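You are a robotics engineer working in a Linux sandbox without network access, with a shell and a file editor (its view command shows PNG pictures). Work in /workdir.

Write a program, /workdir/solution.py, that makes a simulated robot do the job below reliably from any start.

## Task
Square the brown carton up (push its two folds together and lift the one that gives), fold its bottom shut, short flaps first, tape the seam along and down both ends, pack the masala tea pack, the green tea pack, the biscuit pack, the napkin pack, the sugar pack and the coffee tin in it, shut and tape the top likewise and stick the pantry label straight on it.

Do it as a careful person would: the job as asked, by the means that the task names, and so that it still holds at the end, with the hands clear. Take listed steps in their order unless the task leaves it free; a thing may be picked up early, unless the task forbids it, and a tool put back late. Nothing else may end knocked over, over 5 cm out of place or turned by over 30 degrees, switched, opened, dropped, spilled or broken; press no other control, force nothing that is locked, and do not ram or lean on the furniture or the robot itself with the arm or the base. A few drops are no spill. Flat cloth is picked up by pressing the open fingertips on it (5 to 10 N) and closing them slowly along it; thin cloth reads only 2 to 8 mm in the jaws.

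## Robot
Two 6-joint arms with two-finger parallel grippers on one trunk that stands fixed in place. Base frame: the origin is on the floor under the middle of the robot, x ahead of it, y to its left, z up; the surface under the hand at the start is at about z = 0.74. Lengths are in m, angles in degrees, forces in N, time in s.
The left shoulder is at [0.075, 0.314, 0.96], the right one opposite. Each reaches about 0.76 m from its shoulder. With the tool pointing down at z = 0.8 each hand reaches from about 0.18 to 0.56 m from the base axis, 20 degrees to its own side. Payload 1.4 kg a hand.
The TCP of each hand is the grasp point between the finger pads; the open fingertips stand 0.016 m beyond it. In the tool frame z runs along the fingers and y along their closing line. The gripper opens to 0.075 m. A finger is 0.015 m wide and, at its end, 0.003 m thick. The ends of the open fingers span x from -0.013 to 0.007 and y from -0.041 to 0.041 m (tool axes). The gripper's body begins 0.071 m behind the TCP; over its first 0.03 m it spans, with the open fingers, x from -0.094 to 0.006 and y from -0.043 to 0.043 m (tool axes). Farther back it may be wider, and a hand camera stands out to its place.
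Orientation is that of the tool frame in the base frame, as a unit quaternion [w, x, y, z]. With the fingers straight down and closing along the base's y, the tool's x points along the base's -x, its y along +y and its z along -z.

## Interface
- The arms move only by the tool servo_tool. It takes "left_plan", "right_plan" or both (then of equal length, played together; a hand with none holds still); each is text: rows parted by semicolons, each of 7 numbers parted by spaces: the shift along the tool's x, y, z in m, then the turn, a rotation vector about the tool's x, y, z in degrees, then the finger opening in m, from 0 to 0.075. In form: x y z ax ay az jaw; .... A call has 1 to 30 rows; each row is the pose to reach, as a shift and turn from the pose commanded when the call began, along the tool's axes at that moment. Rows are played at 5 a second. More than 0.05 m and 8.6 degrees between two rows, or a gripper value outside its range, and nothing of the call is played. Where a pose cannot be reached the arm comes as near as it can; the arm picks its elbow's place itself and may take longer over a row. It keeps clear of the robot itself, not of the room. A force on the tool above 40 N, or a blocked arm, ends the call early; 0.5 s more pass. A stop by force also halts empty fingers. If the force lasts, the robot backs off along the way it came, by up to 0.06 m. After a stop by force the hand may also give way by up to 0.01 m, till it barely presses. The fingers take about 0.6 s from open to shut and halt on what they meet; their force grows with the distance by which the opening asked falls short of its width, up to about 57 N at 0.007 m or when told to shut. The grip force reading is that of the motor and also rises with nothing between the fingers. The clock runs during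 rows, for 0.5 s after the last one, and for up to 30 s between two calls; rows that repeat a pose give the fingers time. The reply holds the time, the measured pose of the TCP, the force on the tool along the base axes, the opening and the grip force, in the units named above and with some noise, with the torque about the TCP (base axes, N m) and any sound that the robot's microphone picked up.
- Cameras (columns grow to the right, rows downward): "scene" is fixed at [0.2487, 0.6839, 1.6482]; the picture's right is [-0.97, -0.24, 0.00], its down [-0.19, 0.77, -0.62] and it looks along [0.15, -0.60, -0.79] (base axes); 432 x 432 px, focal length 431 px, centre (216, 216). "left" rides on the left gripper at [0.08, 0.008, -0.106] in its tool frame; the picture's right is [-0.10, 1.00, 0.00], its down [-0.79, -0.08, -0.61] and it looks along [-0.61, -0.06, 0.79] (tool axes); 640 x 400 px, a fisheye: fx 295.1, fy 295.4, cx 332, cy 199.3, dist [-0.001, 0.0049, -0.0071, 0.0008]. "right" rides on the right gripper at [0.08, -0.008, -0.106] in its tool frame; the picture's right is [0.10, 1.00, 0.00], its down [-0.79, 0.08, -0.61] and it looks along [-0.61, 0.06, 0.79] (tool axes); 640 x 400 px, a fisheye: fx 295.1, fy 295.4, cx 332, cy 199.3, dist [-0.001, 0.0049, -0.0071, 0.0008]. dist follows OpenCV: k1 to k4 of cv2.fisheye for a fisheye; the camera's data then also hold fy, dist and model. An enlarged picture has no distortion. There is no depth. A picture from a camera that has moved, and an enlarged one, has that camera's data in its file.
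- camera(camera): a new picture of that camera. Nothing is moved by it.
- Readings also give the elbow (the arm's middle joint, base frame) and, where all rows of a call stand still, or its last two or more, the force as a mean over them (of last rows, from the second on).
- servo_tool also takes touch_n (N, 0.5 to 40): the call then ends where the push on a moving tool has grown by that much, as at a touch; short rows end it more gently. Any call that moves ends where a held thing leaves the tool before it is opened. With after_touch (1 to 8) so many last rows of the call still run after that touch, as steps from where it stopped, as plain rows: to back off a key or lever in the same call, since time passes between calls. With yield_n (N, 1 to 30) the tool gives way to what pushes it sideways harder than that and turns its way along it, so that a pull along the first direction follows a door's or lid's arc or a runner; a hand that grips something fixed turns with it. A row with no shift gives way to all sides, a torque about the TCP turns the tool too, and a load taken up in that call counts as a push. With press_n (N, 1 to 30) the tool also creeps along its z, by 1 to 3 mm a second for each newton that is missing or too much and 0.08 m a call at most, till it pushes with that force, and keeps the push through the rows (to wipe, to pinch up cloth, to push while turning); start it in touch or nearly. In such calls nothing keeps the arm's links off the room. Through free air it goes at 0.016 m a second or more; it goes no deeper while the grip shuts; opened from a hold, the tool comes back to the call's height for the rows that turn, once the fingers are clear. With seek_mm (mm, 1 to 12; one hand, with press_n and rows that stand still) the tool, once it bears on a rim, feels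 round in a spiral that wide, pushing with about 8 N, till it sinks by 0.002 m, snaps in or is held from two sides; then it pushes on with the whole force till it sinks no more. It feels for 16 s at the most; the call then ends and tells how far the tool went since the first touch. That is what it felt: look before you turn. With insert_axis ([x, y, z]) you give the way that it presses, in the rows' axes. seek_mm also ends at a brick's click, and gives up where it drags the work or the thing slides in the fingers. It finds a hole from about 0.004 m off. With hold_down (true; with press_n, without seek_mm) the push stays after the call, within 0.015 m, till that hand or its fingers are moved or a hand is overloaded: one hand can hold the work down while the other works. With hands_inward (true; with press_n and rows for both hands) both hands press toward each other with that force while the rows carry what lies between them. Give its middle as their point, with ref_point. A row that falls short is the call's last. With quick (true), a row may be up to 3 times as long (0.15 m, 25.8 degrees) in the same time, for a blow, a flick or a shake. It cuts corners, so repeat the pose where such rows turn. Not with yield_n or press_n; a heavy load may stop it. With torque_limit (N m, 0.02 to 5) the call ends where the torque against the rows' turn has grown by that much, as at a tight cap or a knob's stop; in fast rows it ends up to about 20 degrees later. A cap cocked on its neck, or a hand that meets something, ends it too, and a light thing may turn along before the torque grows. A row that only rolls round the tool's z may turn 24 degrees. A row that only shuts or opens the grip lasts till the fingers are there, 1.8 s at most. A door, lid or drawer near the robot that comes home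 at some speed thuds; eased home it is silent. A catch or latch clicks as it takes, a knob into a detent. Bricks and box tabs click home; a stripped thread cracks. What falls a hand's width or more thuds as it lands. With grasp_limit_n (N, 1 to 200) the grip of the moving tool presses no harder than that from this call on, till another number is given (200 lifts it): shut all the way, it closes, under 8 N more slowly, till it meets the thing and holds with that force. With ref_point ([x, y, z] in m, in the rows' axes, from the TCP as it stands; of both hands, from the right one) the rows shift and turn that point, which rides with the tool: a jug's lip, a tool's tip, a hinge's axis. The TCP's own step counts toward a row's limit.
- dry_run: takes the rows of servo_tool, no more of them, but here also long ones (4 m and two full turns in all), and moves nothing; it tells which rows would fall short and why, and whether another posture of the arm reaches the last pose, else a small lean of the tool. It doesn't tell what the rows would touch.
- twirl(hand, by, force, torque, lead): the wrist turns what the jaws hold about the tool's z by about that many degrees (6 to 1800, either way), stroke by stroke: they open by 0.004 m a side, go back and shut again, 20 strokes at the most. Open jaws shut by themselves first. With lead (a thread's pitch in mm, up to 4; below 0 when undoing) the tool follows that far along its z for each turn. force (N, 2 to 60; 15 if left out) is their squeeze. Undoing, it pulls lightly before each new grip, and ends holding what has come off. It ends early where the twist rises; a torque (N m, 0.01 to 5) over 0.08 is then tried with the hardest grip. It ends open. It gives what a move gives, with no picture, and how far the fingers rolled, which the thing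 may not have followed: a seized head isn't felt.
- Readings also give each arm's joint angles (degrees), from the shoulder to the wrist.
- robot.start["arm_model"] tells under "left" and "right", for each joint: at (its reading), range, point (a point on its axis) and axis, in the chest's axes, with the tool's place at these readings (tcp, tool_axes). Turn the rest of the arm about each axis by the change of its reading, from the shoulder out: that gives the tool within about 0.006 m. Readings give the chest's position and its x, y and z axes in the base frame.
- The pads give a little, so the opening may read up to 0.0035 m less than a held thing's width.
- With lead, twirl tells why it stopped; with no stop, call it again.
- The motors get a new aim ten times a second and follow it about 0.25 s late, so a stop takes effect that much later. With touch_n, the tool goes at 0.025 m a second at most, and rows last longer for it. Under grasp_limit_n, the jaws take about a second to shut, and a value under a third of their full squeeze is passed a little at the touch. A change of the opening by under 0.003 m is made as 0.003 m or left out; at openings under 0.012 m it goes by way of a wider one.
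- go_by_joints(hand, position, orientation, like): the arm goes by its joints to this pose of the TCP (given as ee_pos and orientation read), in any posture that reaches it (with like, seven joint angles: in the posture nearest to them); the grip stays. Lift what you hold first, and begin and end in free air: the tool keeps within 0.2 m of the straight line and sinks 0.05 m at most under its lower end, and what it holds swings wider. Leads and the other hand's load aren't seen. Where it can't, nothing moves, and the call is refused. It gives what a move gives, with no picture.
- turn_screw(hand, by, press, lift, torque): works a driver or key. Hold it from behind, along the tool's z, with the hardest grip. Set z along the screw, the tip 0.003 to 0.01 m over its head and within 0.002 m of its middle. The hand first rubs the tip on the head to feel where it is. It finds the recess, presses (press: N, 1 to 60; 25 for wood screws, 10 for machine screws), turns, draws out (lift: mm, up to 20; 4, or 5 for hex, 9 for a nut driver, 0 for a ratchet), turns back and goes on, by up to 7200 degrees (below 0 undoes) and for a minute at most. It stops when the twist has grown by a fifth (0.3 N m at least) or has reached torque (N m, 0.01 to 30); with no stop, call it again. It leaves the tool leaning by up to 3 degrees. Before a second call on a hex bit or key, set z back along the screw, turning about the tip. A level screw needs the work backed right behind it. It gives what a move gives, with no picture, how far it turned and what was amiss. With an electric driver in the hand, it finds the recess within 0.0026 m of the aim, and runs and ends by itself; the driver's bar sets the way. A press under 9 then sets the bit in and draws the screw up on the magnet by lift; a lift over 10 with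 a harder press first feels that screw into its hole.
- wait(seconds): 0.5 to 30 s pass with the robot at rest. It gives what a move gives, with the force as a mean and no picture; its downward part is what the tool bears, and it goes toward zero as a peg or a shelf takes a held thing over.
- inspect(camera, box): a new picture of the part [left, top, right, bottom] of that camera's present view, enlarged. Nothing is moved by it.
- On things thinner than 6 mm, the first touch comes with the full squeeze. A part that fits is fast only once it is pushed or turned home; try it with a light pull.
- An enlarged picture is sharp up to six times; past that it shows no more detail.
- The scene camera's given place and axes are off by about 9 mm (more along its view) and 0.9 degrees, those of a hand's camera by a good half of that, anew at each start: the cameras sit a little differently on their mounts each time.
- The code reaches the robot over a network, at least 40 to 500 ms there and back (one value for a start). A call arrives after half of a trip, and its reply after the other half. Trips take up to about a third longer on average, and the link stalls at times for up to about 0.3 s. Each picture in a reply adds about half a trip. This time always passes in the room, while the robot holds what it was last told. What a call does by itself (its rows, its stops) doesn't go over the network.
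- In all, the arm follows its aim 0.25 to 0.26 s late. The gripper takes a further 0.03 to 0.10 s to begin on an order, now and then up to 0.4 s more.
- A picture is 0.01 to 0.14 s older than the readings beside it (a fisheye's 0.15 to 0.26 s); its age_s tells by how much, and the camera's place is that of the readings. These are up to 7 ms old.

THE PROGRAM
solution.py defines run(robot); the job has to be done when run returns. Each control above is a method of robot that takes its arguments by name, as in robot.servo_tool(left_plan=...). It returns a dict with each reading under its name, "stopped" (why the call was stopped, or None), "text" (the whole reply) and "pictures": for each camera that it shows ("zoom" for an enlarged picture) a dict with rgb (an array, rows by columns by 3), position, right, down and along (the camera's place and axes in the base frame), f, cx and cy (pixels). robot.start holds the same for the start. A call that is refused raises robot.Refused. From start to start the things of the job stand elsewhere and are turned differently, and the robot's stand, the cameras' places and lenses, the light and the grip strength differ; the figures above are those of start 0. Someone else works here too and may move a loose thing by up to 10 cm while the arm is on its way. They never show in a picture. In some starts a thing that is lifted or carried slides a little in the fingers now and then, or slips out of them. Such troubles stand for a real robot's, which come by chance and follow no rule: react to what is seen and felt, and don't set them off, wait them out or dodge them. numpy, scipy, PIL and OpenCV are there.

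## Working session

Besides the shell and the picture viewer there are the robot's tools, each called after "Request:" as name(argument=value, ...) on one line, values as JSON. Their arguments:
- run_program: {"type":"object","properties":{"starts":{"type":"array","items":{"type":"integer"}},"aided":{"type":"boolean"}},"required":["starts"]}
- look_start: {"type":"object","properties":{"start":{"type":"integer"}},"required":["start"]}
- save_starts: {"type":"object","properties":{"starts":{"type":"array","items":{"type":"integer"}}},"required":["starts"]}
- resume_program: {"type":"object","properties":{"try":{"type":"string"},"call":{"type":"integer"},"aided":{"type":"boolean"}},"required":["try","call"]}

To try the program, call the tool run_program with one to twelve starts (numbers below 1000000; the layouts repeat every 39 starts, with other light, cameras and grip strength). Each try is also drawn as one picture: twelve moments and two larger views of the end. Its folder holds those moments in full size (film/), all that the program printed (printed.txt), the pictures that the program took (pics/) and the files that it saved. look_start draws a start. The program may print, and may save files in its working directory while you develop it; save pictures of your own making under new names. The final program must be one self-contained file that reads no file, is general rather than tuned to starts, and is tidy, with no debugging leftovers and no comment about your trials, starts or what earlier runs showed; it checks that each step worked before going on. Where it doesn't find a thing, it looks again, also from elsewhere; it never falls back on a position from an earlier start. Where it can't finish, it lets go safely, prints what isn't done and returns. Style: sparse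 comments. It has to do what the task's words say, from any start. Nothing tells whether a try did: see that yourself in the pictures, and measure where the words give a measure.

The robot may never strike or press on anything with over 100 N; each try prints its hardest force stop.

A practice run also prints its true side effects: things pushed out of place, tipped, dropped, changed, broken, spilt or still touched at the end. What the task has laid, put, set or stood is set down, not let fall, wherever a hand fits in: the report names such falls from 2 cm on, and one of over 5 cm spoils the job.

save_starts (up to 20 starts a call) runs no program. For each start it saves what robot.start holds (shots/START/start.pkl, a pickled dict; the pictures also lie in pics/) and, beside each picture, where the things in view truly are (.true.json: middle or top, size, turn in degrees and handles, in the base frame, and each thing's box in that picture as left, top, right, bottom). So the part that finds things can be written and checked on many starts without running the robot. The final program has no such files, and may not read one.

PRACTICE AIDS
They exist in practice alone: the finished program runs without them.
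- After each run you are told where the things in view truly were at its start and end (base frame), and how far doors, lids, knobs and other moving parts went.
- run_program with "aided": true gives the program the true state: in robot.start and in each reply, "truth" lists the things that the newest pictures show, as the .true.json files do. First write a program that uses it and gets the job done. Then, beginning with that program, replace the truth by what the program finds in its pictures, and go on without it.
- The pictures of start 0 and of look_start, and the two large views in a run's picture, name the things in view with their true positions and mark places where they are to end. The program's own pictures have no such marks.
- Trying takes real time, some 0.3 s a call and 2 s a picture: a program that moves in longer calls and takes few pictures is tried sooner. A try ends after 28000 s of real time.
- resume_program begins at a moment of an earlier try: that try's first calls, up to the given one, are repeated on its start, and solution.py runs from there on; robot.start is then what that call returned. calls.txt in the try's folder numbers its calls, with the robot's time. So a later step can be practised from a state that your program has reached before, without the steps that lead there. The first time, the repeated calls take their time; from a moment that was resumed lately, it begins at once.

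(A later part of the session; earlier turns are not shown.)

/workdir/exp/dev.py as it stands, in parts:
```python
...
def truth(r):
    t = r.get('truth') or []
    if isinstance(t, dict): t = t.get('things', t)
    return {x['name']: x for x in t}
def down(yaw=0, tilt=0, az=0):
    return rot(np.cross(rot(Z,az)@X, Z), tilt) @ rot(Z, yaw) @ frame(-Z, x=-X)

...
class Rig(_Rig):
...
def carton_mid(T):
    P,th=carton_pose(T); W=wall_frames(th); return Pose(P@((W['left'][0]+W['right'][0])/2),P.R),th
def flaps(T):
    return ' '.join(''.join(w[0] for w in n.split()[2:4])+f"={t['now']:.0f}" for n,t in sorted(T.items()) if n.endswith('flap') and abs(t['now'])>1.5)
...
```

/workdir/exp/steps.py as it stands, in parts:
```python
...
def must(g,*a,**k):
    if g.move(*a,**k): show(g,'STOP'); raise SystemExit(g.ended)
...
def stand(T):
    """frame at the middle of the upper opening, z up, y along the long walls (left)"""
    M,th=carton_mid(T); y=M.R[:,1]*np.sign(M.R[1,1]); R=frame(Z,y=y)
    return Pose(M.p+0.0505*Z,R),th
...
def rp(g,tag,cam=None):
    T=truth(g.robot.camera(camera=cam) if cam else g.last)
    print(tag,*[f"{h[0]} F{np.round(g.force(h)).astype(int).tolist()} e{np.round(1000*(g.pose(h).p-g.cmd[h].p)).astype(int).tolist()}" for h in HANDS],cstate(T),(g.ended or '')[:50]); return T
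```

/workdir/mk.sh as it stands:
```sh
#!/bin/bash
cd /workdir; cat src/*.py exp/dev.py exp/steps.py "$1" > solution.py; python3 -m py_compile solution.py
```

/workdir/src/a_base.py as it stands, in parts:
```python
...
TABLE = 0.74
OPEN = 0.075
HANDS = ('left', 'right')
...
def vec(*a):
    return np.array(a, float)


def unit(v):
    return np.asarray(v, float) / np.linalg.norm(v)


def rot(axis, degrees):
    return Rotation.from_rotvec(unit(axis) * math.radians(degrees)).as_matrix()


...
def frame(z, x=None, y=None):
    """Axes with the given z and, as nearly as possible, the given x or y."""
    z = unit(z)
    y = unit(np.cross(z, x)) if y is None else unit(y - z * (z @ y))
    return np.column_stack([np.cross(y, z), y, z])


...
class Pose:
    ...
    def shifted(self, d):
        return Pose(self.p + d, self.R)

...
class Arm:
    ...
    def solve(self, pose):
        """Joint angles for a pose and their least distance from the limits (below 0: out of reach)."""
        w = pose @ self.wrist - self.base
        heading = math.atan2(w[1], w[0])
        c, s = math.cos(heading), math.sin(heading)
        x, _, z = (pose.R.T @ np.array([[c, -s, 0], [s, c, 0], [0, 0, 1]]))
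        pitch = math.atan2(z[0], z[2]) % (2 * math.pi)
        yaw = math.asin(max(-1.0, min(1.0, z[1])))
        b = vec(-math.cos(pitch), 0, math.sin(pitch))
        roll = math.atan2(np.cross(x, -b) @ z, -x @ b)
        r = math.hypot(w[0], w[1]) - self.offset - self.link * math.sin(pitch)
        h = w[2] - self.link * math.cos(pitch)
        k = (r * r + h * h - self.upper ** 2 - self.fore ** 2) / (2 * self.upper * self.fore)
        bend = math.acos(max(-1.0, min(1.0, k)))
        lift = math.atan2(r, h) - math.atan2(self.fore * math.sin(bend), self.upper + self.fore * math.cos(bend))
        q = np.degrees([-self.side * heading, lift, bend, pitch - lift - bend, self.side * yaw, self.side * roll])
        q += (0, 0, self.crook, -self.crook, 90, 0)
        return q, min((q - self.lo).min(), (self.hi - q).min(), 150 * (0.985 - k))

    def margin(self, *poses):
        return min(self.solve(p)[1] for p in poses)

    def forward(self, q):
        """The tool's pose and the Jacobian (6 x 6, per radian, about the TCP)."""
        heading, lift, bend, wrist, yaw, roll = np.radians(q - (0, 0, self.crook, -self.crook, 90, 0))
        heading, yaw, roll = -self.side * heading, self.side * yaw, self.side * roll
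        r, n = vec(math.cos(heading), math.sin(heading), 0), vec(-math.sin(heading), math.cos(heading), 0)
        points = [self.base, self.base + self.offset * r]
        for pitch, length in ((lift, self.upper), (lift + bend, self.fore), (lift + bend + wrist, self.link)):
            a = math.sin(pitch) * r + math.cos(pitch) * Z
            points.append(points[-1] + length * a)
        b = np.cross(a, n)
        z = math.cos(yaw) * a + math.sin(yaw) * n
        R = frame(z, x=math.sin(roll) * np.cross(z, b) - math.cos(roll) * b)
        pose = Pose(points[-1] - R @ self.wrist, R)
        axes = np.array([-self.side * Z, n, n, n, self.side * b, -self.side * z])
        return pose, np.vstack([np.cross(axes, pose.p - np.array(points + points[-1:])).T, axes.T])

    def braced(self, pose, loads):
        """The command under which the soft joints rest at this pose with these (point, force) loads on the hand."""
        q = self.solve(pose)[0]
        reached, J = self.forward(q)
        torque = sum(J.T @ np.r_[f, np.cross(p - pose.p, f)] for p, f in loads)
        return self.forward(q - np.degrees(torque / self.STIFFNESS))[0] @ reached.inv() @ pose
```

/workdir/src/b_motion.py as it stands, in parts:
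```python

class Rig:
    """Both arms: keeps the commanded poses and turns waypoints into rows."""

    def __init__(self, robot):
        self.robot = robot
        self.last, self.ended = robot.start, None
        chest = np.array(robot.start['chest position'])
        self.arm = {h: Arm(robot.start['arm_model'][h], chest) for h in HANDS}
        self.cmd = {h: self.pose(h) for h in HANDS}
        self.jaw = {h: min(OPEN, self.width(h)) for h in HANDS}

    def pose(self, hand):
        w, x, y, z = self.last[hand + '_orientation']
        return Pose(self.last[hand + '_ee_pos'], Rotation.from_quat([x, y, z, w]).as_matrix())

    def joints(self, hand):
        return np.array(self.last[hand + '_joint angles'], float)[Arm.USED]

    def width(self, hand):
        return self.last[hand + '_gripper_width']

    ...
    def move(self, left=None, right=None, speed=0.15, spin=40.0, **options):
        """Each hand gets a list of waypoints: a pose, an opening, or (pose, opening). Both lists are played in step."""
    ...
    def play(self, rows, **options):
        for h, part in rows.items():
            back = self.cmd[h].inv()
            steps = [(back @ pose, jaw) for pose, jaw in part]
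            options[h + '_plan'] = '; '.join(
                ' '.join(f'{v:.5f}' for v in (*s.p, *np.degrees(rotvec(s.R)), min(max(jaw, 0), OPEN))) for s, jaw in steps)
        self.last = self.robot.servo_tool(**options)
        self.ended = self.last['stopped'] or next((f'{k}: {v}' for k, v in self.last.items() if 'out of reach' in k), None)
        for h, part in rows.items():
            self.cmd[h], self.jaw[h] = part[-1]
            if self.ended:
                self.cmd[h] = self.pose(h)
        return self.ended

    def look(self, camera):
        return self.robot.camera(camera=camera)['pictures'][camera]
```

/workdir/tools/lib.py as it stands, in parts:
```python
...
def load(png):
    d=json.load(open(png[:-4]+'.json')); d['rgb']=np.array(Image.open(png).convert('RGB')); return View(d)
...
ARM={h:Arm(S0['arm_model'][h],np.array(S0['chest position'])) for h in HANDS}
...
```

View /workdir/shots/26/pics/000_scene.png

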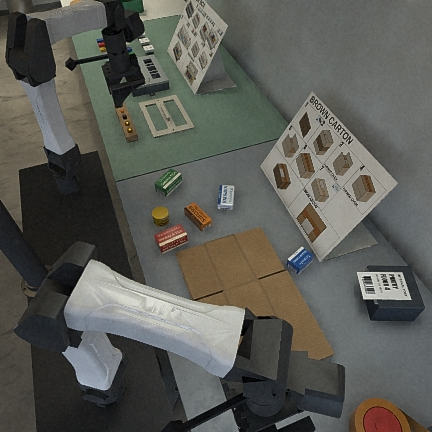

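```bash
cd /workdir; cat > exp/e18.py <<'E'
RAMP=vec(-0.030,0,-0.002)
def hook(p,out,tilt,lean,at=RAMP):
    z=-math.cos(math.radians(tilt))*Z+math.sin(math.radians(tilt))*out
    R=rot(Y,-lean)@frame(z,x=out); return Pose(p-R@at,R)
def run(robot):
    g = Rig(robot)
    c=g.cmd['right']; must(g,right=[c.shifted(-0.05*c.R[:,2])])
    T=truth(robot.camera(camera='scene')); O,th=stand(T); print(O,th)
    K=O@vec(0,0.1268,0); out=rot(Z,th-90).T@O.R[:,1]
    out=np.cross(Z,np.array(T['brown carton left bottom flap']['axis'])) if 'brown carton left bottom flap' in T else out; out=unit(out*np.sign(out[1])); print(out)
    def at(a,F=0,lift=0):
        A=math.radians(a); p=K+0.085*(-out*math.sin(A)+Z*math.cos(A))+lift*Z
        P=hook(p,out,25,12); f=F*(Z*0.93+out*0.37)
        return g.arm['right'].braced(P,[(p,f)])
    print([round(g.arm['right'].margin(at(a))) for a in (0,30,60)])
    must(g,right=[(at(0,lift=0.05),0),at(0,lift=0.03)]); rp(g,'at','right')
    for a,F in ((0,0),(0,3),(5,6),(12,8),(20,9),(30,9),(45,9),(60,8),(75,7)):
        must(g,right=at(a,F),speed=0.04); rp(g,(a,F),'scene' if a in (20,60) else None)
    for a,F in ((75,3),(60,0),(45,0),(30,0),(15,0)):
        must(g,right=at(a,F),speed=0.04); rp(g,(a,F))
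    must(g,right=at(15,0,0.04),speed=0.04); rp(g,'free','scene')
E
./mk.sh exp/e18.py
```

```text
(no output)
```

Request:
resume_program(try="039_start26", call=38, aided=true)

```text
start 26: the program crashed; ended at 78 s after 3 calls; force stops 0; side effects: none; picture: runs/044_start26/film.png
truly, at the start (base frame, m): brown carton middle [0.424, -0.087, 0.742], turned -91.0 degrees; masala tea pack middle [0.293, 0.08, 0.76], turned 8.0 degrees; brown carton inside top [0.38, -0.086, 0.828], turned -91.0 degrees; green tea pack middle [0.352, 0.306, 0.76], turned 34.0 degrees; biscuit pack middle [0.395, 0.134, 0.755], turned -73.0 degrees; napkin pack middle [0.507, 0.179, 0.753], turned -116.0 degrees; sugar pack middle [0.606, -0.123, 0.757], turned -158.0 degrees; coffee tin middle [0.288, 0.172, 0.76], turned 135.0 degrees; pantry label middle [0.734, -0.294, 0.815], turned -113.0 degrees; brown carton right bottom flap middle [0.33, -0.295, 0.745], turned to -0.0 degrees (shut 90.0, open 0.0); brown carton back bottom flap middle [0.327, -0.255, 0.752], turned to 0.0 degrees (shut 90.0, open 0.0); fuse carrier middle [0.293, 0.7, 0.765], turned 180.0 degrees; parts board middle [0.293, 0.7, 0.757], turned -90.0 degrees; brown carton back wall middle [0.421, -0.257, 0.752], turned to 178.0 degrees (shut 90.0, open 0.0); red tape gun middle [0.51, -0.56, 0.769], turned 0.0 degrees; cover plate middle [0.453, 0.695, 0.753], turned -90.0 degrees
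truly, at the end (base frame, m): brown carton middle [0.239, -0.082, 0.876], turned -91.0 degrees; masala tea pack middle [0.256, 0.108, 0.76], turned 16.0 degrees; brown carton inside top [0.325, -0.084, 0.921], turned -91.0 degrees; green tea pack middle [0.352, 0.306, 0.76], turned 34.0 degrees; biscuit pack middle [0.339, 0.148, 0.755], turned -127.0 degrees; napkin pack middle [0.507, 0.179, 0.753], turned -116.0 degrees; sugar pack middle [0.606, -0.123, 0.757], turned -158.0 degrees; coffee tin middle [0.288, 0.172, 0.76], turned 135.0 degrees; pantry label middle [0.734, -0.294, 0.815], turned -113.0 degrees; brown carton back bottom flap middle [0.408, -0.125, 0.97], turned to -1.4 degrees (shut 90.0, open 0.0); brown carton left bottom flap middle [0.325, 0.022, 0.966], turned to 1.2 degrees (shut 90.0, open 0.0); brown carton front bottom flap middle [0.239, -0.082, 0.97], turned to 0.9 degrees (shut 90.0, open 0.0); brown carton back wall middle [0.407, -0.125, 0.876], turned to 103.6 degrees (shut 90.0, open 0.0); brown carton left wall middle [0.325, 0.023, 0.876], turned to 76.4 degrees (shut 90.0, open 0.0); brown carton right bottom flap middle [0.32, -0.231, 0.966], turned to -0.8 degrees (shut 90.0, open 0.0); brown carton left top flap middle [0.326, 0.024, 0.787], turned to -0.7 degrees (shut 90.0, open 0.0)
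truly, parts that move: brown carton right bottom flap turns from 90 (shut) to 0 (open) degrees: -0 at the start, -0.8 to -0 on the way, -0.8 at the end; brown carton back bottom flap turns from 90 (shut) to 0 (open) degrees: 0 at the start, -1.5 to 0 on the way, -1.4 at the end; brown carton back wall turns from 90 (shut) to 0 (open) degrees: 178 at the start, 103.6 to 178 on the way, 103.6 at the end; brown carton left bottom flap turns from 90 (shut) to 0 (open) degrees: 1.2 at the start, 1.2 to 1.2 on the way, 1.2 at the end; brown carton front bottom flap turns from 90 (shut) to 0 (open) degrees: 0.9 at the start, 0.9 to 0.9 on the way, 0.9 at the end; brown carton right wall turns from 90 (shut) to 0 (open) degrees: 76.4 at the start, 76.4 to 76.4 on the way, 76.4 at the end; brown carton left wall turns from 90 (shut) to 0 (open) degrees: 76.4 at the start, 76.4 to 76.4 on the way, 76.4 at the end; brown carton left top flap turns from 90 (shut) to 0 (open) degrees: -0.7 at the start, -0.7 to -0.7 on the way, -0.7 at the end
[0.3227, -0.1036, 0.9258] x[1.0, -0.02, 0.0] z[0.0, 0.0, 1.0] 76.4
[ 0.24957608  0.96835519 -0.        ]
[-33, -30, -27]
STOP t=78.2 l at [0.328, 0.198, 0.978] off [-2, -2, -1] [-0.1, 0.3, -0.2] F [1, 1, 0] w 0.0 q [18, 13, 91, 77, 90, 18] right hand out of reach, approached as far as the arm can: r
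STOP t=78.2 r at [0.383, -0.062, 1.046] off [0, 0, 0] [0.0, 0.0, 0.0] F [1, 0, 2] w 0.0174 q [40, 7, 86, 68, 85, -117] right hand out of reach, approached as far as the arm can: r
right hand out of reach, approached as far as the arm can: row 10 (row 10: joint 6 at its end (1 is at the shoulder); short by 0.007 m and 7.0 degrees)
```

```bash
cd /workdir; python3 - <<'E'
s=open('exp/e18.py').read()
s=s.replace("RAMP=vec(-0.030,0,-0.002)","RAMP=vec(-0.008,-0.010,-0.004)").replace("R=rot(Y,-lean)@frame(z,x=out)","R=rot(Y,-lean)@frame(z,x=-X)").replace("hook(p,out,25,12)","hook(p,out,45,5)")
open('exp/e18.py','w').write(s)
E
./mk.sh exp/e18.py; python3 - <<'E'
import sys; sys.path.insert(0,'/workdir/tools')
from lib import *
exec(open('/workdir/exp/e18.py').read())
out=vec(.25,.968,0)
for a in (0,30,60,75):
    A=math.radians(a); p=vec(.325,.023,.926)+0.085*(-out*math.sin(A)+Z*math.cos(A)); P=hook(p,out,45,5); print(ARM['right'].solve(P),P.R[:,1])
E
```

```text
(array([ 39.44335809,   3.90667798, 106.90425223,  27.27813935,
        67.81482554,  50.14669957]), np.float64(60.7218606467699)) [-0.06061832  0.71850947  0.69287052]
(array([ 34.72942283,  -2.67022533, 115.86548224,  26.4560352 ,
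        64.71287223,  46.26830967]), np.float64(59.13451776138551)) [-0.06061832  0.71850947  0.69287052]
(array([ 30.5919312 ,  -5.87262042, 125.75600157,  21.36658972,
        62.07741682,  42.70038037]), np.float64(49.24399843250069)) [-0.06061832  0.71850947  0.69287052]
(array([ 29.34584983,  -5.5741367 , 130.30226838,  17.04726886,
        61.30190198,  41.59250867]), np.float64(44.69773161767938)) [-0.06061832  0.71850947  0.69287052]
```

Request:
resume_program(try="039_start26", call=38, aided=true)

```text
start 26: the program ran to its end; ended at 101 s after 22 calls; force stops 0; side effects: none; picture: runs/045_start26/film.png
truly, at the start (base frame, m): brown carton middle [0.424, -0.087, 0.742], turned -91.0 degrees; masala tea pack middle [0.293, 0.08, 0.76], turned 8.0 degrees; brown carton inside top [0.38, -0.086, 0.828], turned -91.0 degrees; green tea pack middle [0.352, 0.306, 0.76], turned 34.0 degrees; biscuit pack middle [0.395, 0.134, 0.755], turned -73.0 degrees; napkin pack middle [0.507, 0.179, 0.753], turned -116.0 degrees; sugar pack middle [0.606, -0.123, 0.757], turned -158.0 degrees; coffee tin middle [0.288, 0.172, 0.76], turned 135.0 degrees; pantry label middle [0.734, -0.294, 0.815], turned -113.0 degrees; brown carton right bottom flap middle [0.33, -0.295, 0.745], turned to -0.0 degrees (shut 90.0, open 0.0); brown carton back bottom flap middle [0.327, -0.255, 0.752], turned to 0.0 degrees (shut 90.0, open 0.0); fuse carrier middle [0.293, 0.7, 0.765], turned 180.0 degrees; parts board middle [0.293, 0.7, 0.757], turned -90.0 degrees; brown carton back wall middle [0.421, -0.257, 0.752], turned to 178.0 degrees (shut 90.0, open 0.0); red tape gun middle [0.51, -0.56, 0.769], turned 0.0 degrees; cover plate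 middle [0.453, 0.695, 0.753], turned -90.0 degrees
truly, at the end (base frame, m): brown carton middle [0.229, -0.094, 0.876], turned -92.0 degrees; masala tea pack middle [0.256, 0.108, 0.76], turned 16.0 degrees; brown carton inside top [0.316, -0.097, 0.921], turned -92.0 degrees; green tea pack middle [0.352, 0.306, 0.76], turned 34.0 degrees; biscuit pack middle [0.339, 0.148, 0.755], turned -127.0 degrees; napkin pack middle [0.507, 0.179, 0.753], turned -116.0 degrees; sugar pack middle [0.606, -0.123, 0.757], turned -158.0 degrees; coffee tin middle [0.288, 0.172, 0.76], turned 135.0 degrees; pantry label middle [0.734, -0.294, 0.815], turned -113.0 degrees; brown carton left bottom flap middle [0.318, -0.001, 0.958], turned to 36.3 degrees (shut 90.0, open 0.0); brown carton front bottom flap middle [0.228, -0.094, 0.97], turned to -1.5 degrees (shut 90.0, open 0.0); brown carton left wall middle [0.32, 0.025, 0.876], turned to 86.3 degrees (shut 90.0, open 0.0); brown carton back bottom flap middle [0.403, -0.111, 0.97], turned to -1.4 degrees (shut 90.0, open 0.0); brown carton back wall middle [0.402, -0.111, 0.876], turned to 93.7 degrees (shut 90.0, open 0.0); brown carton left top flap middle [0.32, 0.025, 0.787], turned to -0.7 degrees (shut 90.0, open 0.0); brown carton right bottom flap middle [0.311, -0.23, 0.966], turned to -0.8 degrees (shut 90.0, open 0.0)
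truly, parts that move: brown carton right bottom flap turns from 90 (shut) to 0 (open) degrees: -0 at the start, -0.8 to -0 on the way, -0.8 at the end; brown carton back bottom flap turns from 90 (shut) to 0 (open) degrees: 0 at the start, -1.5 to 0 on the way, -1.4 at the end; brown carton back wall turns from 90 (shut) to 0 (open) degrees: 178 at the start, 93.1 to 178 on the way, 93.7 at the end; brown carton left bottom flap turns from 90 (shut) to 0 (open) degrees: 1.2 at the start, 1.2 to 69.6 on the way, 36.3 at the end; brown carton front bottom flap turns from 90 (shut) to 0 (open) degrees: 0.9 at the start, -10.3 to 0.9 on the way, -1.5 at the end; brown carton right wall turns from 90 (shut) to 0 (open) degrees: 76.4 at the start, 76.4 to 76.4 on the way, 76.4 at the end; brown carton left wall turns from 90 (shut) to 0 (open) degrees: 76.4 at the start, 75.6 to 86.9 on the way, 86.3 at the end; brown carton left top flap turns from 90 (shut) to 0 (open) degrees: -0.7 at the start, -0.7 to -0.7 on the way, -0.7 at the end
[0.3227, -0.1036, 0.9258] x[1.0, -0.02, 0.0] z[0.0, 0.0, 1.0] 76.4
[ 0.24957608  0.96835519 -0.        ]
[61, 59, 49]
at l F[1, 1, 0] e[-2, -2, -1] r F[4, 1, 3] e[0, 0, -1] M [0.323, -0.103, 0.876] rv [1, 90, 0] th 76  
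(0, 0) l F[0, 1, -1] e[-2, -2, -1] r F[0, 0, 0] e[0, 0, 2] M [0.323, -0.103, 0.876] rv [1, 90, 0] th 76  
(0, 3) l F[0, 0, -1] e[-2, -2, -1] r F[0, 0, 1] e[3, 2, 7] M [0.323, -0.104, 0.876] rv [1, 90, -1] th 76  
(5, 6) l F[0, 1, 0] e[-2, -2, -1] r F[2, 2, 6] e[10, 13, 23] M [0.322, -0.104, 0.876] rv [1, 90, -1] th 76 lb=5 
(12, 8) l F[0, -1, 0] e[-2, -2, -1] r F[3, 3, 6] e[15, 22, 33] M [0.321, -0.104, 0.876] rv [1, 90, -1] th 76 lb=10 
(20, 9) l F[0, 0, 0] e[-2, -2, -1] r F[1, 4, 8] e[17, 25, 37] M [0.321, -0.105, 0.876] rv [1, 90, 0] th 76 fb=-2 lb=18 
(30, 9) l F[-1, -1, -1] e[-2, -2, -1] r F[2, 4, 9] e[18, 26, 37] M [0.321, -0.105, 0.876] rv [1, 90, 0] th 76 fb=-5 lb=26 
(45, 9) l F[0, 1, 0] e[-2, -2, -1] r F[2, 3, 9] e[19, 28, 40] M [0.321, -0.105, 0.876] rv [1, 90, 0] th 76 fb=-8 lb=38 
(60, 8) l F[0, 1, 0] e[-2, -2, -1] r F[1, 2, 9] e[20, 29, 44] M [0.321, -0.106, 0.876] rv [1, 90, -1] th 77 fb=-10 lb=46 
(75, 7) l F[1, 0, -1] e[-2, -2, -1] r F[0, 2, 6] e[19, 21, 32] M [0.314, -0.096, 0.876] rv [2, 90, -2] th 87 fb=-2 lb=69 
(75, 3) l F[0, 0, 0] e[-2, -2, -1] r F[1, 1, 2] e[8, 9, 15] M [0.314, -0.096, 0.876] rv [2, 90, -2] th 87 fb=-2 lb=70 
(60, 0) l F[0, 1, 0] e[-2, -2, -1] r F[0, 1, -2] e[1, 1, 1] M [0.316, -0.1, 0.876] rv [2, 90, -1] th 86 lb=51 
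(45, 0) l F[0, 0, -1] e[-2, -2, -1] r F[-2, -2, -2] e[0, -1, -1] M [0.316, -0.102, 0.876] rv [2, 90, -1] th 86 lb=36 
(30, 0) l F[0, 0, 0] e[-2, -1, -1] r F[-3, -3, -2] e[0, -1, 0] M [0.316, -0.102, 0.876] rv [2, 90, -1] th 86 lb=36 
(15, 0) l F[0, 0, 0] e[-2, -2, -1] r F[-1, -2, 0] e[0, -2, 1] M [0.316, -0.102, 0.876] rv [2, 90, -1] th 86 lb=36 
free l F[0, 0, 0] e[-2, -2, -1] r F[-1, 0, -2] e[1, -2, -1] M [0.316, -0.102, 0.876] rv [2, 90, -1] th 86 lb=36
```

```bash
cd /workdir; tail -3 runs/045_start26/calls.txt | cut -c1-100; cat > exp/e19.py <<'E'
RAMP=vec(-0.030,0,-0.002); TIP=vec(-0.003,0,0.016)
def hinge(T,name):
    O,th=stand(T); t=T[f'brown carton {name} flap']; out=np.cross(Z,t['axis']); K=np.array(t['pivot'])
    return K,unit(out*np.sign(out@(K-O.p)))
def fold(g,h,T,name,lean,shift,end,tilt=0,cam='scene'):
    K,out=hinge(T,name); e=np.cross(Z,out); e*=np.sign(e@vec(1,0.3 if h=='right' else -0.3,0))
    R=rot(np.cross(e,Z),lean)@rot(np.cross(out,Z),tilt)@frame(-Z,x=out); K=K+shift*e
    def at(a,F=0,lift=0):
        A=math.radians(a); u=-out*math.sin(A)+Z*math.cos(A); n=out*math.cos(A)+Z*math.sin(A)
        if a<45: p=K+0.085*u; P=Pose(p-R@RAMP,R)
        else: p=K+0.062*u+n*(0.002+0.009*abs(math.cos(A))); P=Pose(p-R@TIP,R)
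        b=math.radians(np.interp(a,(0,60,90,135),(20,20,0,-20)))
        return g.arm[h].braced(P.shifted(lift*Z),[(p,F*(Z*math.cos(b)+out*math.sin(b)))])
    print(name,[round(g.arm[h].margin(at(a))) for a in (0,30,60,end)],round(g.arm[h].margin(at(0,0,0.04))))
    mv=lambda *w,**k: must(g,**{h:list(w)},**k)
    mv((at(0,lift=0.04),0),at(0,lift=0.02)); rp(g,'at')
    for a,F in ((0,3),(10,7),(25,7),(44,6),(60,5),(90,5),(110,5),(135,6)):
        if a>end: break
        mv(at(a,F),speed=0.05); rp(g,(a,F))
    mv(at(a-40),at(60,0,0.06),speed=0.08); return rp(g,'free',cam)
def run(robot):
    g = Rig(robot)
    must(g,right=Pose([0.30,-0.27,1.04],down()))
    T=truth(robot.camera(camera='scene'))
    T=fold(g,'right',T,'right bottom',10,0.0,135)
    must(g,right=Pose([0.28,-0.40,1.02],down())); T=truth(robot.camera(camera='scene'))
    T=fold(g,'left',T,'left bottom',25,0.035,135,-5)
E
./mk.sh exp/e19.py
```

```text
58 99.1 s servo_tool
59 100.8 s servo_tool
60 101.0 s camera
```

Request:
resume_program(try="045_start26", call=59, aided=true)

```text
start 26: the program crashed; ended at 104 s after 1 calls; force stops 0; side effects: none; picture: runs/046_start26/film.png
truly, at the start (base frame, m): brown carton middle [0.424, -0.087, 0.742], turned -91.0 degrees; masala tea pack middle [0.293, 0.08, 0.76], turned 8.0 degrees; brown carton inside top [0.38, -0.086, 0.828], turned -91.0 degrees; green tea pack middle [0.352, 0.306, 0.76], turned 34.0 degrees; biscuit pack middle [0.395, 0.134, 0.755], turned -73.0 degrees; napkin pack middle [0.507, 0.179, 0.753], turned -116.0 degrees; sugar pack middle [0.606, -0.123, 0.757], turned -158.0 degrees; coffee tin middle [0.288, 0.172, 0.76], turned 135.0 degrees; pantry label middle [0.734, -0.294, 0.815], turned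 -113.0 degrees; brown carton right bottom flap middle [0.33, -0.295, 0.745], turned to -0.0 degrees (shut 90.0, open 0.0); brown carton back bottom flap middle [0.327, -0.255, 0.752], turned to 0.0 degrees (shut 90.0, open 0.0); fuse carrier middle [0.293, 0.7, 0.765], turned 180.0 degrees; parts board middle [0.293, 0.7, 0.757], turned -90.0 degrees; brown carton back wall middle [0.421, -0.257, 0.752], turned to 178.0 degrees (shut 90.0, open 0.0); red tape gun middle [0.51, -0.56, 0.769], turned 0.0 degrees; cover plate middle [0.453, 0.695, 0.753], turned -90.0 degrees
truly, at the end (base frame, m): brown carton middle [0.229, -0.094, 0.876], turned -92.0 degrees; masala tea pack middle [0.256, 0.108, 0.76], turned 16.0 degrees; brown carton inside top [0.316, -0.097, 0.921], turned -92.0 degrees; green tea pack middle [0.352, 0.306, 0.76], turned 34.0 degrees; biscuit pack middle [0.339, 0.148, 0.755], turned -127.0 degrees; napkin pack middle [0.507, 0.179, 0.753], turned -116.0 degrees; sugar pack middle [0.606, -0.123, 0.757], turned -158.0 degrees; coffee tin middle [0.288, 0.172, 0.76], turned 135.0 degrees; pantry label middle [0.734, -0.294, 0.815], turned -113.0 degrees; brown carton right bottom flap middle [0.311, -0.23, 0.966], turned to -0.8 degrees (shut 90.0, open 0.0); brown carton right wall middle [0.311, -0.229, 0.876], turned to 86.3 degrees (shut 90.0, open 0.0); brown carton front bottom flap middle [0.228, -0.094, 0.97], turned to -1.5 degrees (shut 90.0, open 0.0); brown carton back bottom flap middle [0.403, -0.111, 0.97], turned to -1.4 degrees (shut 90.0, open 0.0); brown carton left bottom flap middle [0.318, -0.001, 0.958], turned to 36.3 degrees (shut 90.0, open 0.0); brown carton left wall middle [0.32, 0.025, 0.876], turned to 86.3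 degrees (shut 90.0, open 0.0); brown carton back wall middle [0.402, -0.111, 0.876], turned to 93.7 degrees (shut 90.0, open 0.0)
truly, parts that move: brown carton right bottom flap turns from 90 (shut) to 0 (open) degrees: -0 at the start, -0.8 to -0 on the way, -0.8 at the end; brown carton back bottom flap turns from 90 (shut) to 0 (open) degrees: 0 at the start, -1.5 to 0 on the way, -1.4 at the end; brown carton back wall turns from 90 (shut) to 0 (open) degrees: 178 at the start, 93.1 to 178 on the way, 93.7 at the end; brown carton left bottom flap turns from 90 (shut) to 0 (open) degrees: 1.2 at the start, 1.2 to 69.6 on the way, 36.3 at the end; brown carton front bottom flap turns from 90 (shut) to 0 (open) degrees: 0.9 at the start, -10.3 to 0.9 on the way, -1.5 at the end; brown carton right wall turns from 90 (shut) to 0 (open) degrees: 76.4 at the start, 76.4 to 86.3 on the way, 86.3 at the end; brown carton left wall turns from 90 (shut) to 0 (open) degrees: 76.4 at the start, 75.6 to 86.9 on the way, 86.3 at the end; brown carton left top flap turns from 90 (shut) to 0 (open) degrees: -0.7 at the start, -0.7 to -0.7 on the way, -0.7 at the end
STOP t=103.5 l at [0.328, 0.198, 0.979] off [-2, -2, -1] [-0.1, 0.2, -0.1] F [0, 0, -1] w 0.0 q [18, 12, 91, 77, 90, 18] right hand out of reach, approached as far as the arm can: r
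STOP t=103.5 r at [0.301, -0.25, 1.04] off [0, 0, 0] [0.0, 0.0, 0.0] F [-3, 0, -1] w 0.0 q [8, 3, 87, 87, 87, 8] right hand out of reach, approached as far as the arm can: r
right hand out of reach, approached as far as the arm can: row 10 (row 10: joint 4 at its end (1 is at the shoulder); short by 0.019 m and 3.0 degrees)
```

```bash
cd /workdir; python3 - <<'E'
s=open('src/a_base.py').read()
s=s.replace('''    def forward(self, q):
        """The tool's pose and the Jacobian (6 x 6, per radian, about the TCP)."""
''','''    def chain(self, q):
        """The tool's pose, the joints' places and their axes."""
''').replace('''        pose = Pose(points[-1] - R @ self.wrist, R)
        axes = np.array([-self.side * Z, n, n, n, self.side * b, -self.side * z])
        return pose, np.vstack([np.cross(axes, pose.p - np.array(points + points[-1:])).T, axes.T])
''','''        axes = [-self.side * Z, n, n, n, self.side * b, -self.side * z]
        return Pose(points[-1] - R @ self.wrist, R), np.array(points + points[-1:]), np.array(axes)

    def forward(self, q):
        """The tool's pose and the Jacobian (6 x 6, per radian, about the TCP)."""
        pose, points, axes = self.chain(q)
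        return pose, np.vstack([np.cross(axes, pose.p - points).T, axes.T])

    def balls(self, q, shape):
        """Balls (x, y, z, radius) that cover the hand of this shape and the arm from the elbow on."""
        pose, points, _ = self.chain(q)
        links = np.vstack([np.linspace(points[2], points[3], 6), np.linspace(points[3], points[4], 3)[1:]])
        return np.vstack([np.c_[pose @ shape[:, :3], shape[:, 3]], np.c_[links, np.full(len(links), 0.042)]])
''')
s=s.replace('''def rot(axis, degrees):''','''def cross(a, b):
    return vec(a[1] * b[2] - a[2] * b[1], a[2] * b[0] - a[0] * b[2], a[0] * b[1] - a[1] * b[0])


def sind(a):
    return math.sin(math.radians(a))


def cosd(a):
    return math.cos(math.radians(a))


def rot(axis, degrees):''')
s=s.replace("y = unit(np.cross(z, x)) if","y = unit(cross(z, x)) if").replace("np.column_stack([np.cross(y, z), y, z])","np.column_stack([cross(y, z), y, z])").replace("np.cross(x, -b) @ z","cross(x, -b) @ z").replace("b = np.cross(a, n)","b = cross(a, n)").replace("np.cross(z, b) -","cross(z, b) -").replace("np.cross(p - pose.p, f)","cross(p - pose.p, f)")
s+='''

def finger_points(jaw):
    rows = [(0.016, -0.013, 0.003), (0.004, -0.024, 0.008), (-0.008, -0.035, 0.013), (-0.021, -0.047, 0.018),
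            (-0.035, -0.060, 0.024), (-0.053, -0.100, 0.033)]
    return np.array([(x, s * (jaw / 2 + t * w), z) for z, back, t in rows for s in (1, -1)
                     for x, w in ((0.007, 1), ((0.007 + back) / 2, 1), (back, 0.4 if z < 0.01 else 1))])


def hand_shape(jaw):
    """Balls (x, y, z, radius) in the tool frame: fingers, rails, motor and camera."""
    fingers = finger_points(jaw)
    rails = [(x, y, -0.075, 0.016) for x in (-0.085, -0.06, -0.035, -0.009) for y in (-0.034, 0, 0.034)]
    motor = [(-0.044, 0, z, 0.032) for z in (-0.11, -0.14, -0.17, -0.195)]
    camera = [(0.02, 0, -0.115, 0.012), (0.05, 0, -0.125, 0.012), (0.085, 0, -0.12, 0.022)]
    return np.vstack([np.c_[fingers, np.zeros(len(fingers))], rails, motor, camera])


def gap(balls, boxes):
    """The least distance from balls to boxes, each given as (pose, half sizes)."""
    if not boxes:
        return 1.0
    p, R, half = (np.array(a) for a in zip(*[(pose.p, pose.R, size) for pose, size in boxes]))
    d = np.abs((balls[None, :, :3] - p[:, None]) @ R) - half[:, None]
    return (np.linalg.norm(np.maximum(d, 0), axis=2) + np.minimum(d.max(2), 0) - balls[:, 3]).min()


def gap_between(a, b):
    return (np.linalg.norm(a[:, None, :3] - b[None, :, :3], axis=2) - a[:, 3:] - b[:, 3]).min()
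'''
open('src/a_base.py','w').write(s)
s=open('src/b_motion.py').read()
s=s.replace('''    def look(self, camera):''','''    def shape(self, hand, jaw=None):
        own = hand_shape(self.jaw[hand] if jaw is None else jaw)
        return own if self.load[hand] is None else np.vstack([own, self.load[hand]])

    def room(self, hand, q, boxes, shape=None):
        """How far the arm at these joint angles stays from the boxes, the robot and the other arm."""
        other = HANDS[hand == 'left']
        balls = self.arm[hand].balls(q, self.shape(hand) if shape is None else shape)
        return min(gap(balls, boxes + FRAME), gap_between(balls, self.balls[other]) - 0.01)

    def travel(self, hand, goal, boxes, jaw=None, speed=0.2, spin=40.0):
        """Goes to a pose by the joints, round whatever is in the way."""
        arm, jaw = self.arm[hand], self.jaw[hand] if jaw is None else jaw
        shape = self.shape(hand, max(jaw, self.jaw[hand]))
        a, b = (np.clip(arm.solve(p)[0], arm.lo + 1, arm.hi - 1) for p in (self.cmd[hand], goal))
        ends = [self.room(hand, q, boxes, shape) - 0.003 for q in (a, b)]

        def steps(*way):
            return np.vstack([np.linspace(p, q, int(np.abs(q - p).max() / 4) + 2)[1:] for p, q in zip(way, way[1:])])

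        def short(way, limit):
            worst = 0.0
            for q in steps(*way)[::-1]:
                wanted = min(0.025, *[end + 0.0006 * np.abs(q - p).max() for end, p in zip(ends, (a, b))])
                worst = max(worst, wanted - self.room(hand, q, boxes, shape))
                if worst > limit:
                    break
            return worst

        way, worst = (a, b), short((a, b), 1.0)
        random = np.random.default_rng(0)
        for k in range(400):
            if worst <= 0:
                break
            spread = (10 + k / 10) * random.normal(size=6) + vec(0, -0.5, -0.5, 0, 0, 0) * (10 + k / 10)
            vias = [(a + b) / 2 + spread] if k % 2 else [a + spread * random.random(), b + spread * random.random()]
            trial = (a, *[np.clip(q, arm.lo + 3, arm.hi - 3) for q in vias], b)
            if all(arm.margin(arm.chain(q)[0]) > 0 and q[2] > 35 for q in trial[1:-1]) and (lack := short(trial, worst)) < worst:
                way, worst = trial, lack
        if worst > 0.02:
            raise Failed(f'no free way for the {hand} hand')
        poses = [arm.chain(q)[0] for q in steps(*way)[1:-1:2]] + [goal]
        return self.move(**{hand: [(p, jaw) for p in poses]}, speed=speed, spin=spin)

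    def look(self, camera):''')
s=s.replace('''        self.jaw = {h: min(OPEN, self.width(h)) for h in HANDS}
''','''        self.jaw = {h: min(OPEN, self.width(h)) for h in HANDS}
        self.load = {h: None for h in HANDS}
        self.feel()

    def feel(self):
        self.balls = {h: self.arm[h].balls(self.joints(h), self.shape(h)) for h in HANDS}
''').replace('''                self.cmd[h] = self.pose(h)
        return self.ended
''','''                self.cmd[h] = self.pose(h)
        self.feel()
        return self.ended
''')
s=s.replace('''class Rig:''','''FRAME = [(Pose([0.5, 0, TABLE - 0.1]), vec(0.45, 1, 0.1)), (Pose([0.0, 0, 0.872]), vec(0.158, 0.45, 0.023)),
         (Pose([-0.04, 0, 1.3]), vec(0.03, 0.04, 0.5))] + [(Pose([0.06, y, 0.95]), vec(0.05, 0.05, 0.06)) for y in (0.3, -0.3)]


class Failed(Exception):
    pass


class Rig:''')
open('src/b_motion.py','w').write(s)
E
cat > src/d_carton.py <<'E'


LONG, WIDE, HIGH, FLAP, CARD = 0.2535, 0.1735, 0.101, 0.085, 0.0035
SIDES = ('near', 'far', 'left', 'right')


class Carton:
    """A standing carton. Its frame is at the middle of the upper rim, with y along the long walls."""

    def __init__(self, pose, skew=0.0, flaps=None):
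        self.pose, self.skew = pose, skew
        self.flaps = dict.fromkeys(SIDES, 0.0) | (flaps or {})

    def hinge(self, side):
        """The middle of a wall's rim, the outward direction and half the wall's length."""
        across = self.pose.R @ rot(Z, self.skew) @ X
        along = self.pose.R[:, 1]
        s = 1 if side in ('far', 'left') else -1
        if side in ('near', 'far'):
            return self.pose.p + s * WIDE / 2 * across, s * self.pose.R[:, 0], LONG / 2
        return self.pose.p + s * LONG / 2 * along, s * cross(Z, across), WIDE / 2

    def boxes(self, but=None):
        boxes = []
        for side in SIDES:
            middle, out, half = self.hinge(side)
            height = (middle[2] - TABLE) / 2
            boxes.append((Pose(middle - height * Z, frame(Z, x=out)), vec(0.003, half, height)))
            a = self.flaps[side]
            up = cosd(a) * Z - sind(a) * out
            if side != but:
                boxes.append((Pose(middle + FLAP / 2 * up, frame(up, y=cross(Z, out))), vec(0.003, half, FLAP / 2)))
        return boxes
E
cat > /tmp/t.py <<'E'
import sys; sys.path.insert(0,'/workdir/tools')
from lib import *
FP=finger_points(0); HS=hand_shape(0)
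def ramp(R,out):
    p=FP@R.T; u,w=-p@out,p[:,2]; i=w.argmin(); m=u>u[i]+0.012
    if not m.any(): return 90,None
    s=np.degrees(np.arctan2(w[m]-w[i],u[m]-u[i])); j=s.argmin()
    return s[j],p[i]+0.022*(p[m][j]-p[i])/np.hypot(u[m][j]-u[i],w[m][j]-w[i])
Rs=[rot(Z,az)@rot(Y,-t)@frame(-Z,x=-X)@rot(Z,r) for az in range(-90,91,15) for t in range(10,71,10) for r in range(-120,121,15)]
import itertools
for cx,cy,top in ((0.34,-0.12,0.926),(0.34,-0.24,0.926),(0.38,-0.02,0.926),(0.36,-0.12,0.845)):
  for side in ('right','left','far','near'):
    C=Carton(Pose([cx,cy,top]),0,dict(left=95,right=95) if side in('far','near') else {}); K,out,half=C.hinge(side); e=cross(Z,out); B=C.boxes(side)
    res=[]
    for h in HANDS:
      for R in Rs:
        g_,c=ramp(R,out)
        if not 12<g_<50: continue
        P=Pose(K+0.085*Z-c,R)
        if ARM[h].margin(P.shifted(0.03*Z))<8: continue
        end=128 if side in('left','right') else 90
        for t in (-0.04,0,0.04):
            p=FP@R.T; n=out*cosd(end)+Z*sind(end); tip=p[(p@n).argmin()]
            E=Pose(K+t*e+0.062*(cosd(end)*Z-sind(end)*out)+0.002*n-tip,R)
            if ARM[h].margin(E)<8: continue
            cl=min(gap(ARM[h].balls(ARM[h].solve(Q)[0],HS),B+FRAME) for Q in (P.shifted(t*e),E))
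            if cl>0.005: res.append((round(g_),h,round(cl*1000),t,np.round(R[:,2],2).tolist(),np.round(R[:,0],1).tolist()))
    res.sort()
    print(cx,cy,top,side,len(res)); 
    for h in HANDS:
        r=[x for x in res if x[1]==h and x[2]>=12]
        if r: print('    ',len(r),r[0])
E
time python3 /tmp/t.py
```

```text
0.34 -0.12 0.926 right 63
     4 (24, 'left', 13, 0, [0.0, -0.87, -0.5], [0.3, 0.5, -0.8])
     31 (14, 'right', 13, 0, [0.24, 0.24, -0.94], [0.0, -1.0, -0.2])
0.34 -0.12 0.926 left 106
     38 (14, 'left', 12, -0.04, [0.09, -0.33, -0.94], [0.7, 0.7, -0.2])
     17 (24, 'right', 14, 0, [0.0, 0.87, -0.5], [-0.3, -0.5, -0.8])
0.34 -0.12 0.926 far 348
     8 (13, 'left', 17, 0, [0.32, -0.56, -0.77], [-0.7, -0.7, 0.2])
     66 (13, 'right', 17, 0, [0.32, 0.56, -0.77], [-0.7, 0.7, 0.2])
0.34 -0.12 0.926 near 957
     99 (12, 'left', 16, 0, [0.38, -0.66, -0.64], [0.9, 0.3, 0.2])
     188 (12, 'right', 20, 0, [0.38, 0.66, -0.64], [-0.9, 0.3, -0.2])
0.34 -0.24 0.926 right 46
     23 (14, 'right', 16, 0, [0.3, 0.17, -0.94], [-0.2, -0.9, -0.2])
0.34 -0.24 0.926 left 92
     21 (15, 'left', 20, -0.04, [0.35, -0.35, -0.87], [0.3, 0.9, -0.3])
     22 (24, 'right', 14, 0, [0.0, 0.87, -0.5], [-0.3, -0.5, -0.8])
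0.34 -0.24 0.926 far 340
     89 (13, 'right', 17, 0, [0.32, 0.56, -0.77], [-0.7, 0.7, 0.2])
0.34 -0.24 0.926 near 565
     39 (12, 'left', 16, 0, [0.38, -0.66, -0.64], [0.9, 0.3, 0.2])
     127 (12, 'right', 20, 0, [0.38, 0.66, -0.64], [-0.9, 0.3, -0.2])
0.38 -0.02 0.926 right 88
     12 (24, 'left', 14, 0, [0.0, -0.87, -0.5], [-0.3, 0.5, -0.8])
     34 (14, 'right', 13, 0, [0.24, 0.24, -0.94], [0.0, -1.0, -0.2])
0.38 -0.02 0.926 left 100
     37 (14, 'left', 12, -0.04, [0.09, -0.33, -0.94], [0.7, 0.7, -0.2])
     15 (24, 'right', 14, 0, [0.0, 0.87, -0.5], [-0.3, -0.5, -0.8])
0.38 -0.02 0.926 far 308
     19 (13, 'left', 17, 0, [0.32, -0.56, -0.77], [-0.7, -0.7, 0.2])
     35 (13, 'right', 17, 0, [0.32, 0.56, -0.77], [-0.7, 0.7, 0.2])
0.38 -0.02 0.926 near 1050
     145 (12, 'left', 20, 0, [0.38, -0.66, -0.64], [-0.9, -0.3, -0.2])
     170 (12, 'right', 20, 0, [0.38, 0.66, -0.64], [-0.9, 0.3, -0.2])
0.36 -0.12 0.845 right 112
     9 (24, 'left', 14, 0, [0.0, -0.87, -0.5], [-0.3, 0.5, -0.8])
     54 (14, 'right', 13, 0, [0.24, 0.24, -0.94], [0.0, -1.0, -0.2])
0.36 -0.12 0.845 left 133
     54 (14, 'left', 12, -0.04, [0.09, -0.33, -0.94], [0.7, 0.7, -0.2])
     17 (24, 'right', 14, 0, [0.0, 0.87, -0.5], [-0.3, -0.5, -0.8])
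0.36 -0.12 0.845 far 491
     24 (13, 'left', 17, 0, [0.32, -0.56, -0.77], [-0.7, -0.7, 0.2])
     89 (13, 'right', 17, 0, [0.32, 0.56, -0.77], [-0.7, 0.7, 0.2])
0.36 -0.12 0.845 near 1342
     145 (12, 'left', 16, 0, [0.38, -0.66, -0.64], [0.9, 0.3, 0.2])
     261 (12, 'right', 15, 0, [0.04, -0.17, -0.98], [-0.7, 0.7, -0.2])
real	0m9.489s
user	0m9.502s
sys	0m0.100s
```

```bash
cd /workdir; cat > src/g_flaps.py <<'E'


FINGERS = finger_points(0.0)
LEANS = [rot(Z, az) @ rot(Y, -tilt) @ frame(-Z, x=-X) @ rot(Z, roll)
         for az in range(-90, 91, 15) for tilt in range(10, 71, 10) for roll in range(-120, 121, 15)]


def ramp_of(R, out):
    """Slope of the shut fingers' underside, from the tip inward, and the point on it that meets a flap's edge."""
    p = FINGERS @ R.T
    d = p - p[p[:, 2].argmin()]
    inward = -d @ out
    near = np.flatnonzero((inward > 0.012) & (np.linalg.norm(d, axis=1) < 0.06))
    if not len(near):
        return 90.0, None
    j = near[(d[near, 2] / inward[near]).argmin()]
    return math.degrees(math.atan2(d[j, 2], inward[j])), p[j] - d[j] * (1 - 0.022 / math.hypot(inward[j], d[j, 2]))


def on_flap(hinge, out, R, ramp, a):
    """The hand's pose and its point of touch with the flap folded by a: first on its edge, then on its face."""
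    up, face = cosd(a) * Z - sind(a) * out, sind(a) * Z + cosd(a) * out
    if a < 90 - ramp[0]:
        touch = hinge + FLAP * up
        return Pose(touch - ramp[1], R), touch
    p = FINGERS[:6] @ R.T
    touch = hinge + 0.061 * up + CARD / 2 * face
    return Pose(touch - p[(p @ face).argmin()], R), touch


def fold_flap(rig, carton, side, end, hands=HANDS):
    middle, out, _ = carton.hinge(side)
    along, boxes, shape = cross(Z, out), carton.boxes(but=side), hand_shape(0.0)
    options = []
    for R in LEANS:
        ramp = ramp_of(R, out)
        if not 12 < ramp[0] < 40:
            continue
        for hand in hands:
            arm = rig.arm[hand]
            reach = arm.margin(on_flap(middle + 0.03 * Z, out, R, ramp, 0)[0])
            for shift in (0, -0.035, 0.035) if reach > 6 else ():
                poses = [on_flap(middle + shift * along, out, R, ramp, a)[0] for a in (0, end)]
                room = min(gap(arm.balls(arm.solve(p)[0], shape), boxes + FRAME) for p in poses)
                score = min(reach, arm.margin(*poses), 16) + 1000 * min(room, 0.02) - abs(ramp[0] - 20) - 60 * abs(shift)
                options.append((score + 3 * (hand == 'right'), hand, R, ramp, middle + shift * along))
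    score, hand, R, ramp, hinge = max(options, key=lambda o: o[0])
    print('fold', side, round(score), hand, Pose(hinge, R), round(ramp[0]))

    def at(a, force=0.0, lift=0.0):
        pose, touch = on_flap(hinge + lift * Z, out, R, ramp, a)
        lean = np.interp(a, (60, 90, 135), (20, 0, -20))
        return rig.arm[hand].braced(pose, [(touch, force * (cosd(lean) * Z + sind(lean) * out))])

    other = HANDS[hand == 'left']
    rig.travel(other, rig.home[other], carton.boxes())
    rig.travel(hand, at(0, lift=0.03), carton.boxes(), jaw=0.0)
    stroke = [(0, 0), (0, 3), (8, 7), (25, 8), (45, 8), (60, 7), (75, 6), (90, 5), (110, 5), (128, 5)]
    for a, force in [s for s in stroke if s[0] < end] + [(end, 5)]:
        rig.move(**{hand: at(a, force)}, speed=0.06); rp(rig,a)
    rig.move(**{hand: [at(end - 20), at(end - 40), at(end - 40, lift=0.04)]}, speed=0.08)
    carton.flaps[side] = end - 33
E
cat >> exp/steps.py <<'E'
HOME={'left':Pose([0.29,0.42,1.0],rot(Y,-15)@down()),'right':Pose([0.29,-0.47,1.0],rot(Y,-15)@down())}
def true_carton(T,old=None,end='bottom'):
    M,th=carton_mid(T); y=M.R[:,1]*np.sign(M.R[1,1]); O=Pose(M.p+0.0505*Z,frame(Z,y=y))
    e=M.R@vec(0,-cosd(th),sind(th)); e=O.R.T@e; e*=np.sign(e[0])
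    C=Carton(O,math.degrees(math.atan2(e[1],e[0])),old.flaps if old else None)
    for n,t in T.items():
        if n.endswith(end+' flap'):
            C.flaps[min(SIDES,key=lambda s:np.linalg.norm(C.hinge(s)[0]-t['pivot']))]=t['now']
    return C
E
cat > exp/e20.py <<'E'
def run(robot):
    g = Rig(robot); g.home=HOME
    c=g.cmd['right']; must(g,right=[c.shifted(-0.05*c.R[:,2])])
    C=None
    for side,end in (('left',128),('right',128),('far',92),('near',92)):
        C=true_carton(truth(robot.camera(camera='scene')),C); print(C.pose,round(C.skew),C.flaps)
        fold_flap(g,C,side,end)
    g.travel('right',HOME['right'],C.boxes()); g.travel('left',HOME['left'],C.boxes())
    C=true_carton(truth(robot.camera(camera='scene')),C); print(C.pose,round(C.skew),C.flaps)
E
python3 - <<'E'
s=open('/workdir/exp/steps.py').read()
s=s.replace('''*[f"{h[0]} F{np.round(g.force(h)).astype(int).tolist()} e{np.round(1000*(g.pose(h).p-g.cmd[h].p)).astype(int).tolist()}" for h in HANDS]''','''*[f"{h[0]} F{np.round(g.force(h)).astype(int).tolist()}" for h in HANDS if np.linalg.norm(g.force(h))>2.5]''')
open('/workdir/exp/steps.py','w').write(s)
E
./mk.sh exp/e20.py
```

```text
(no output)
```

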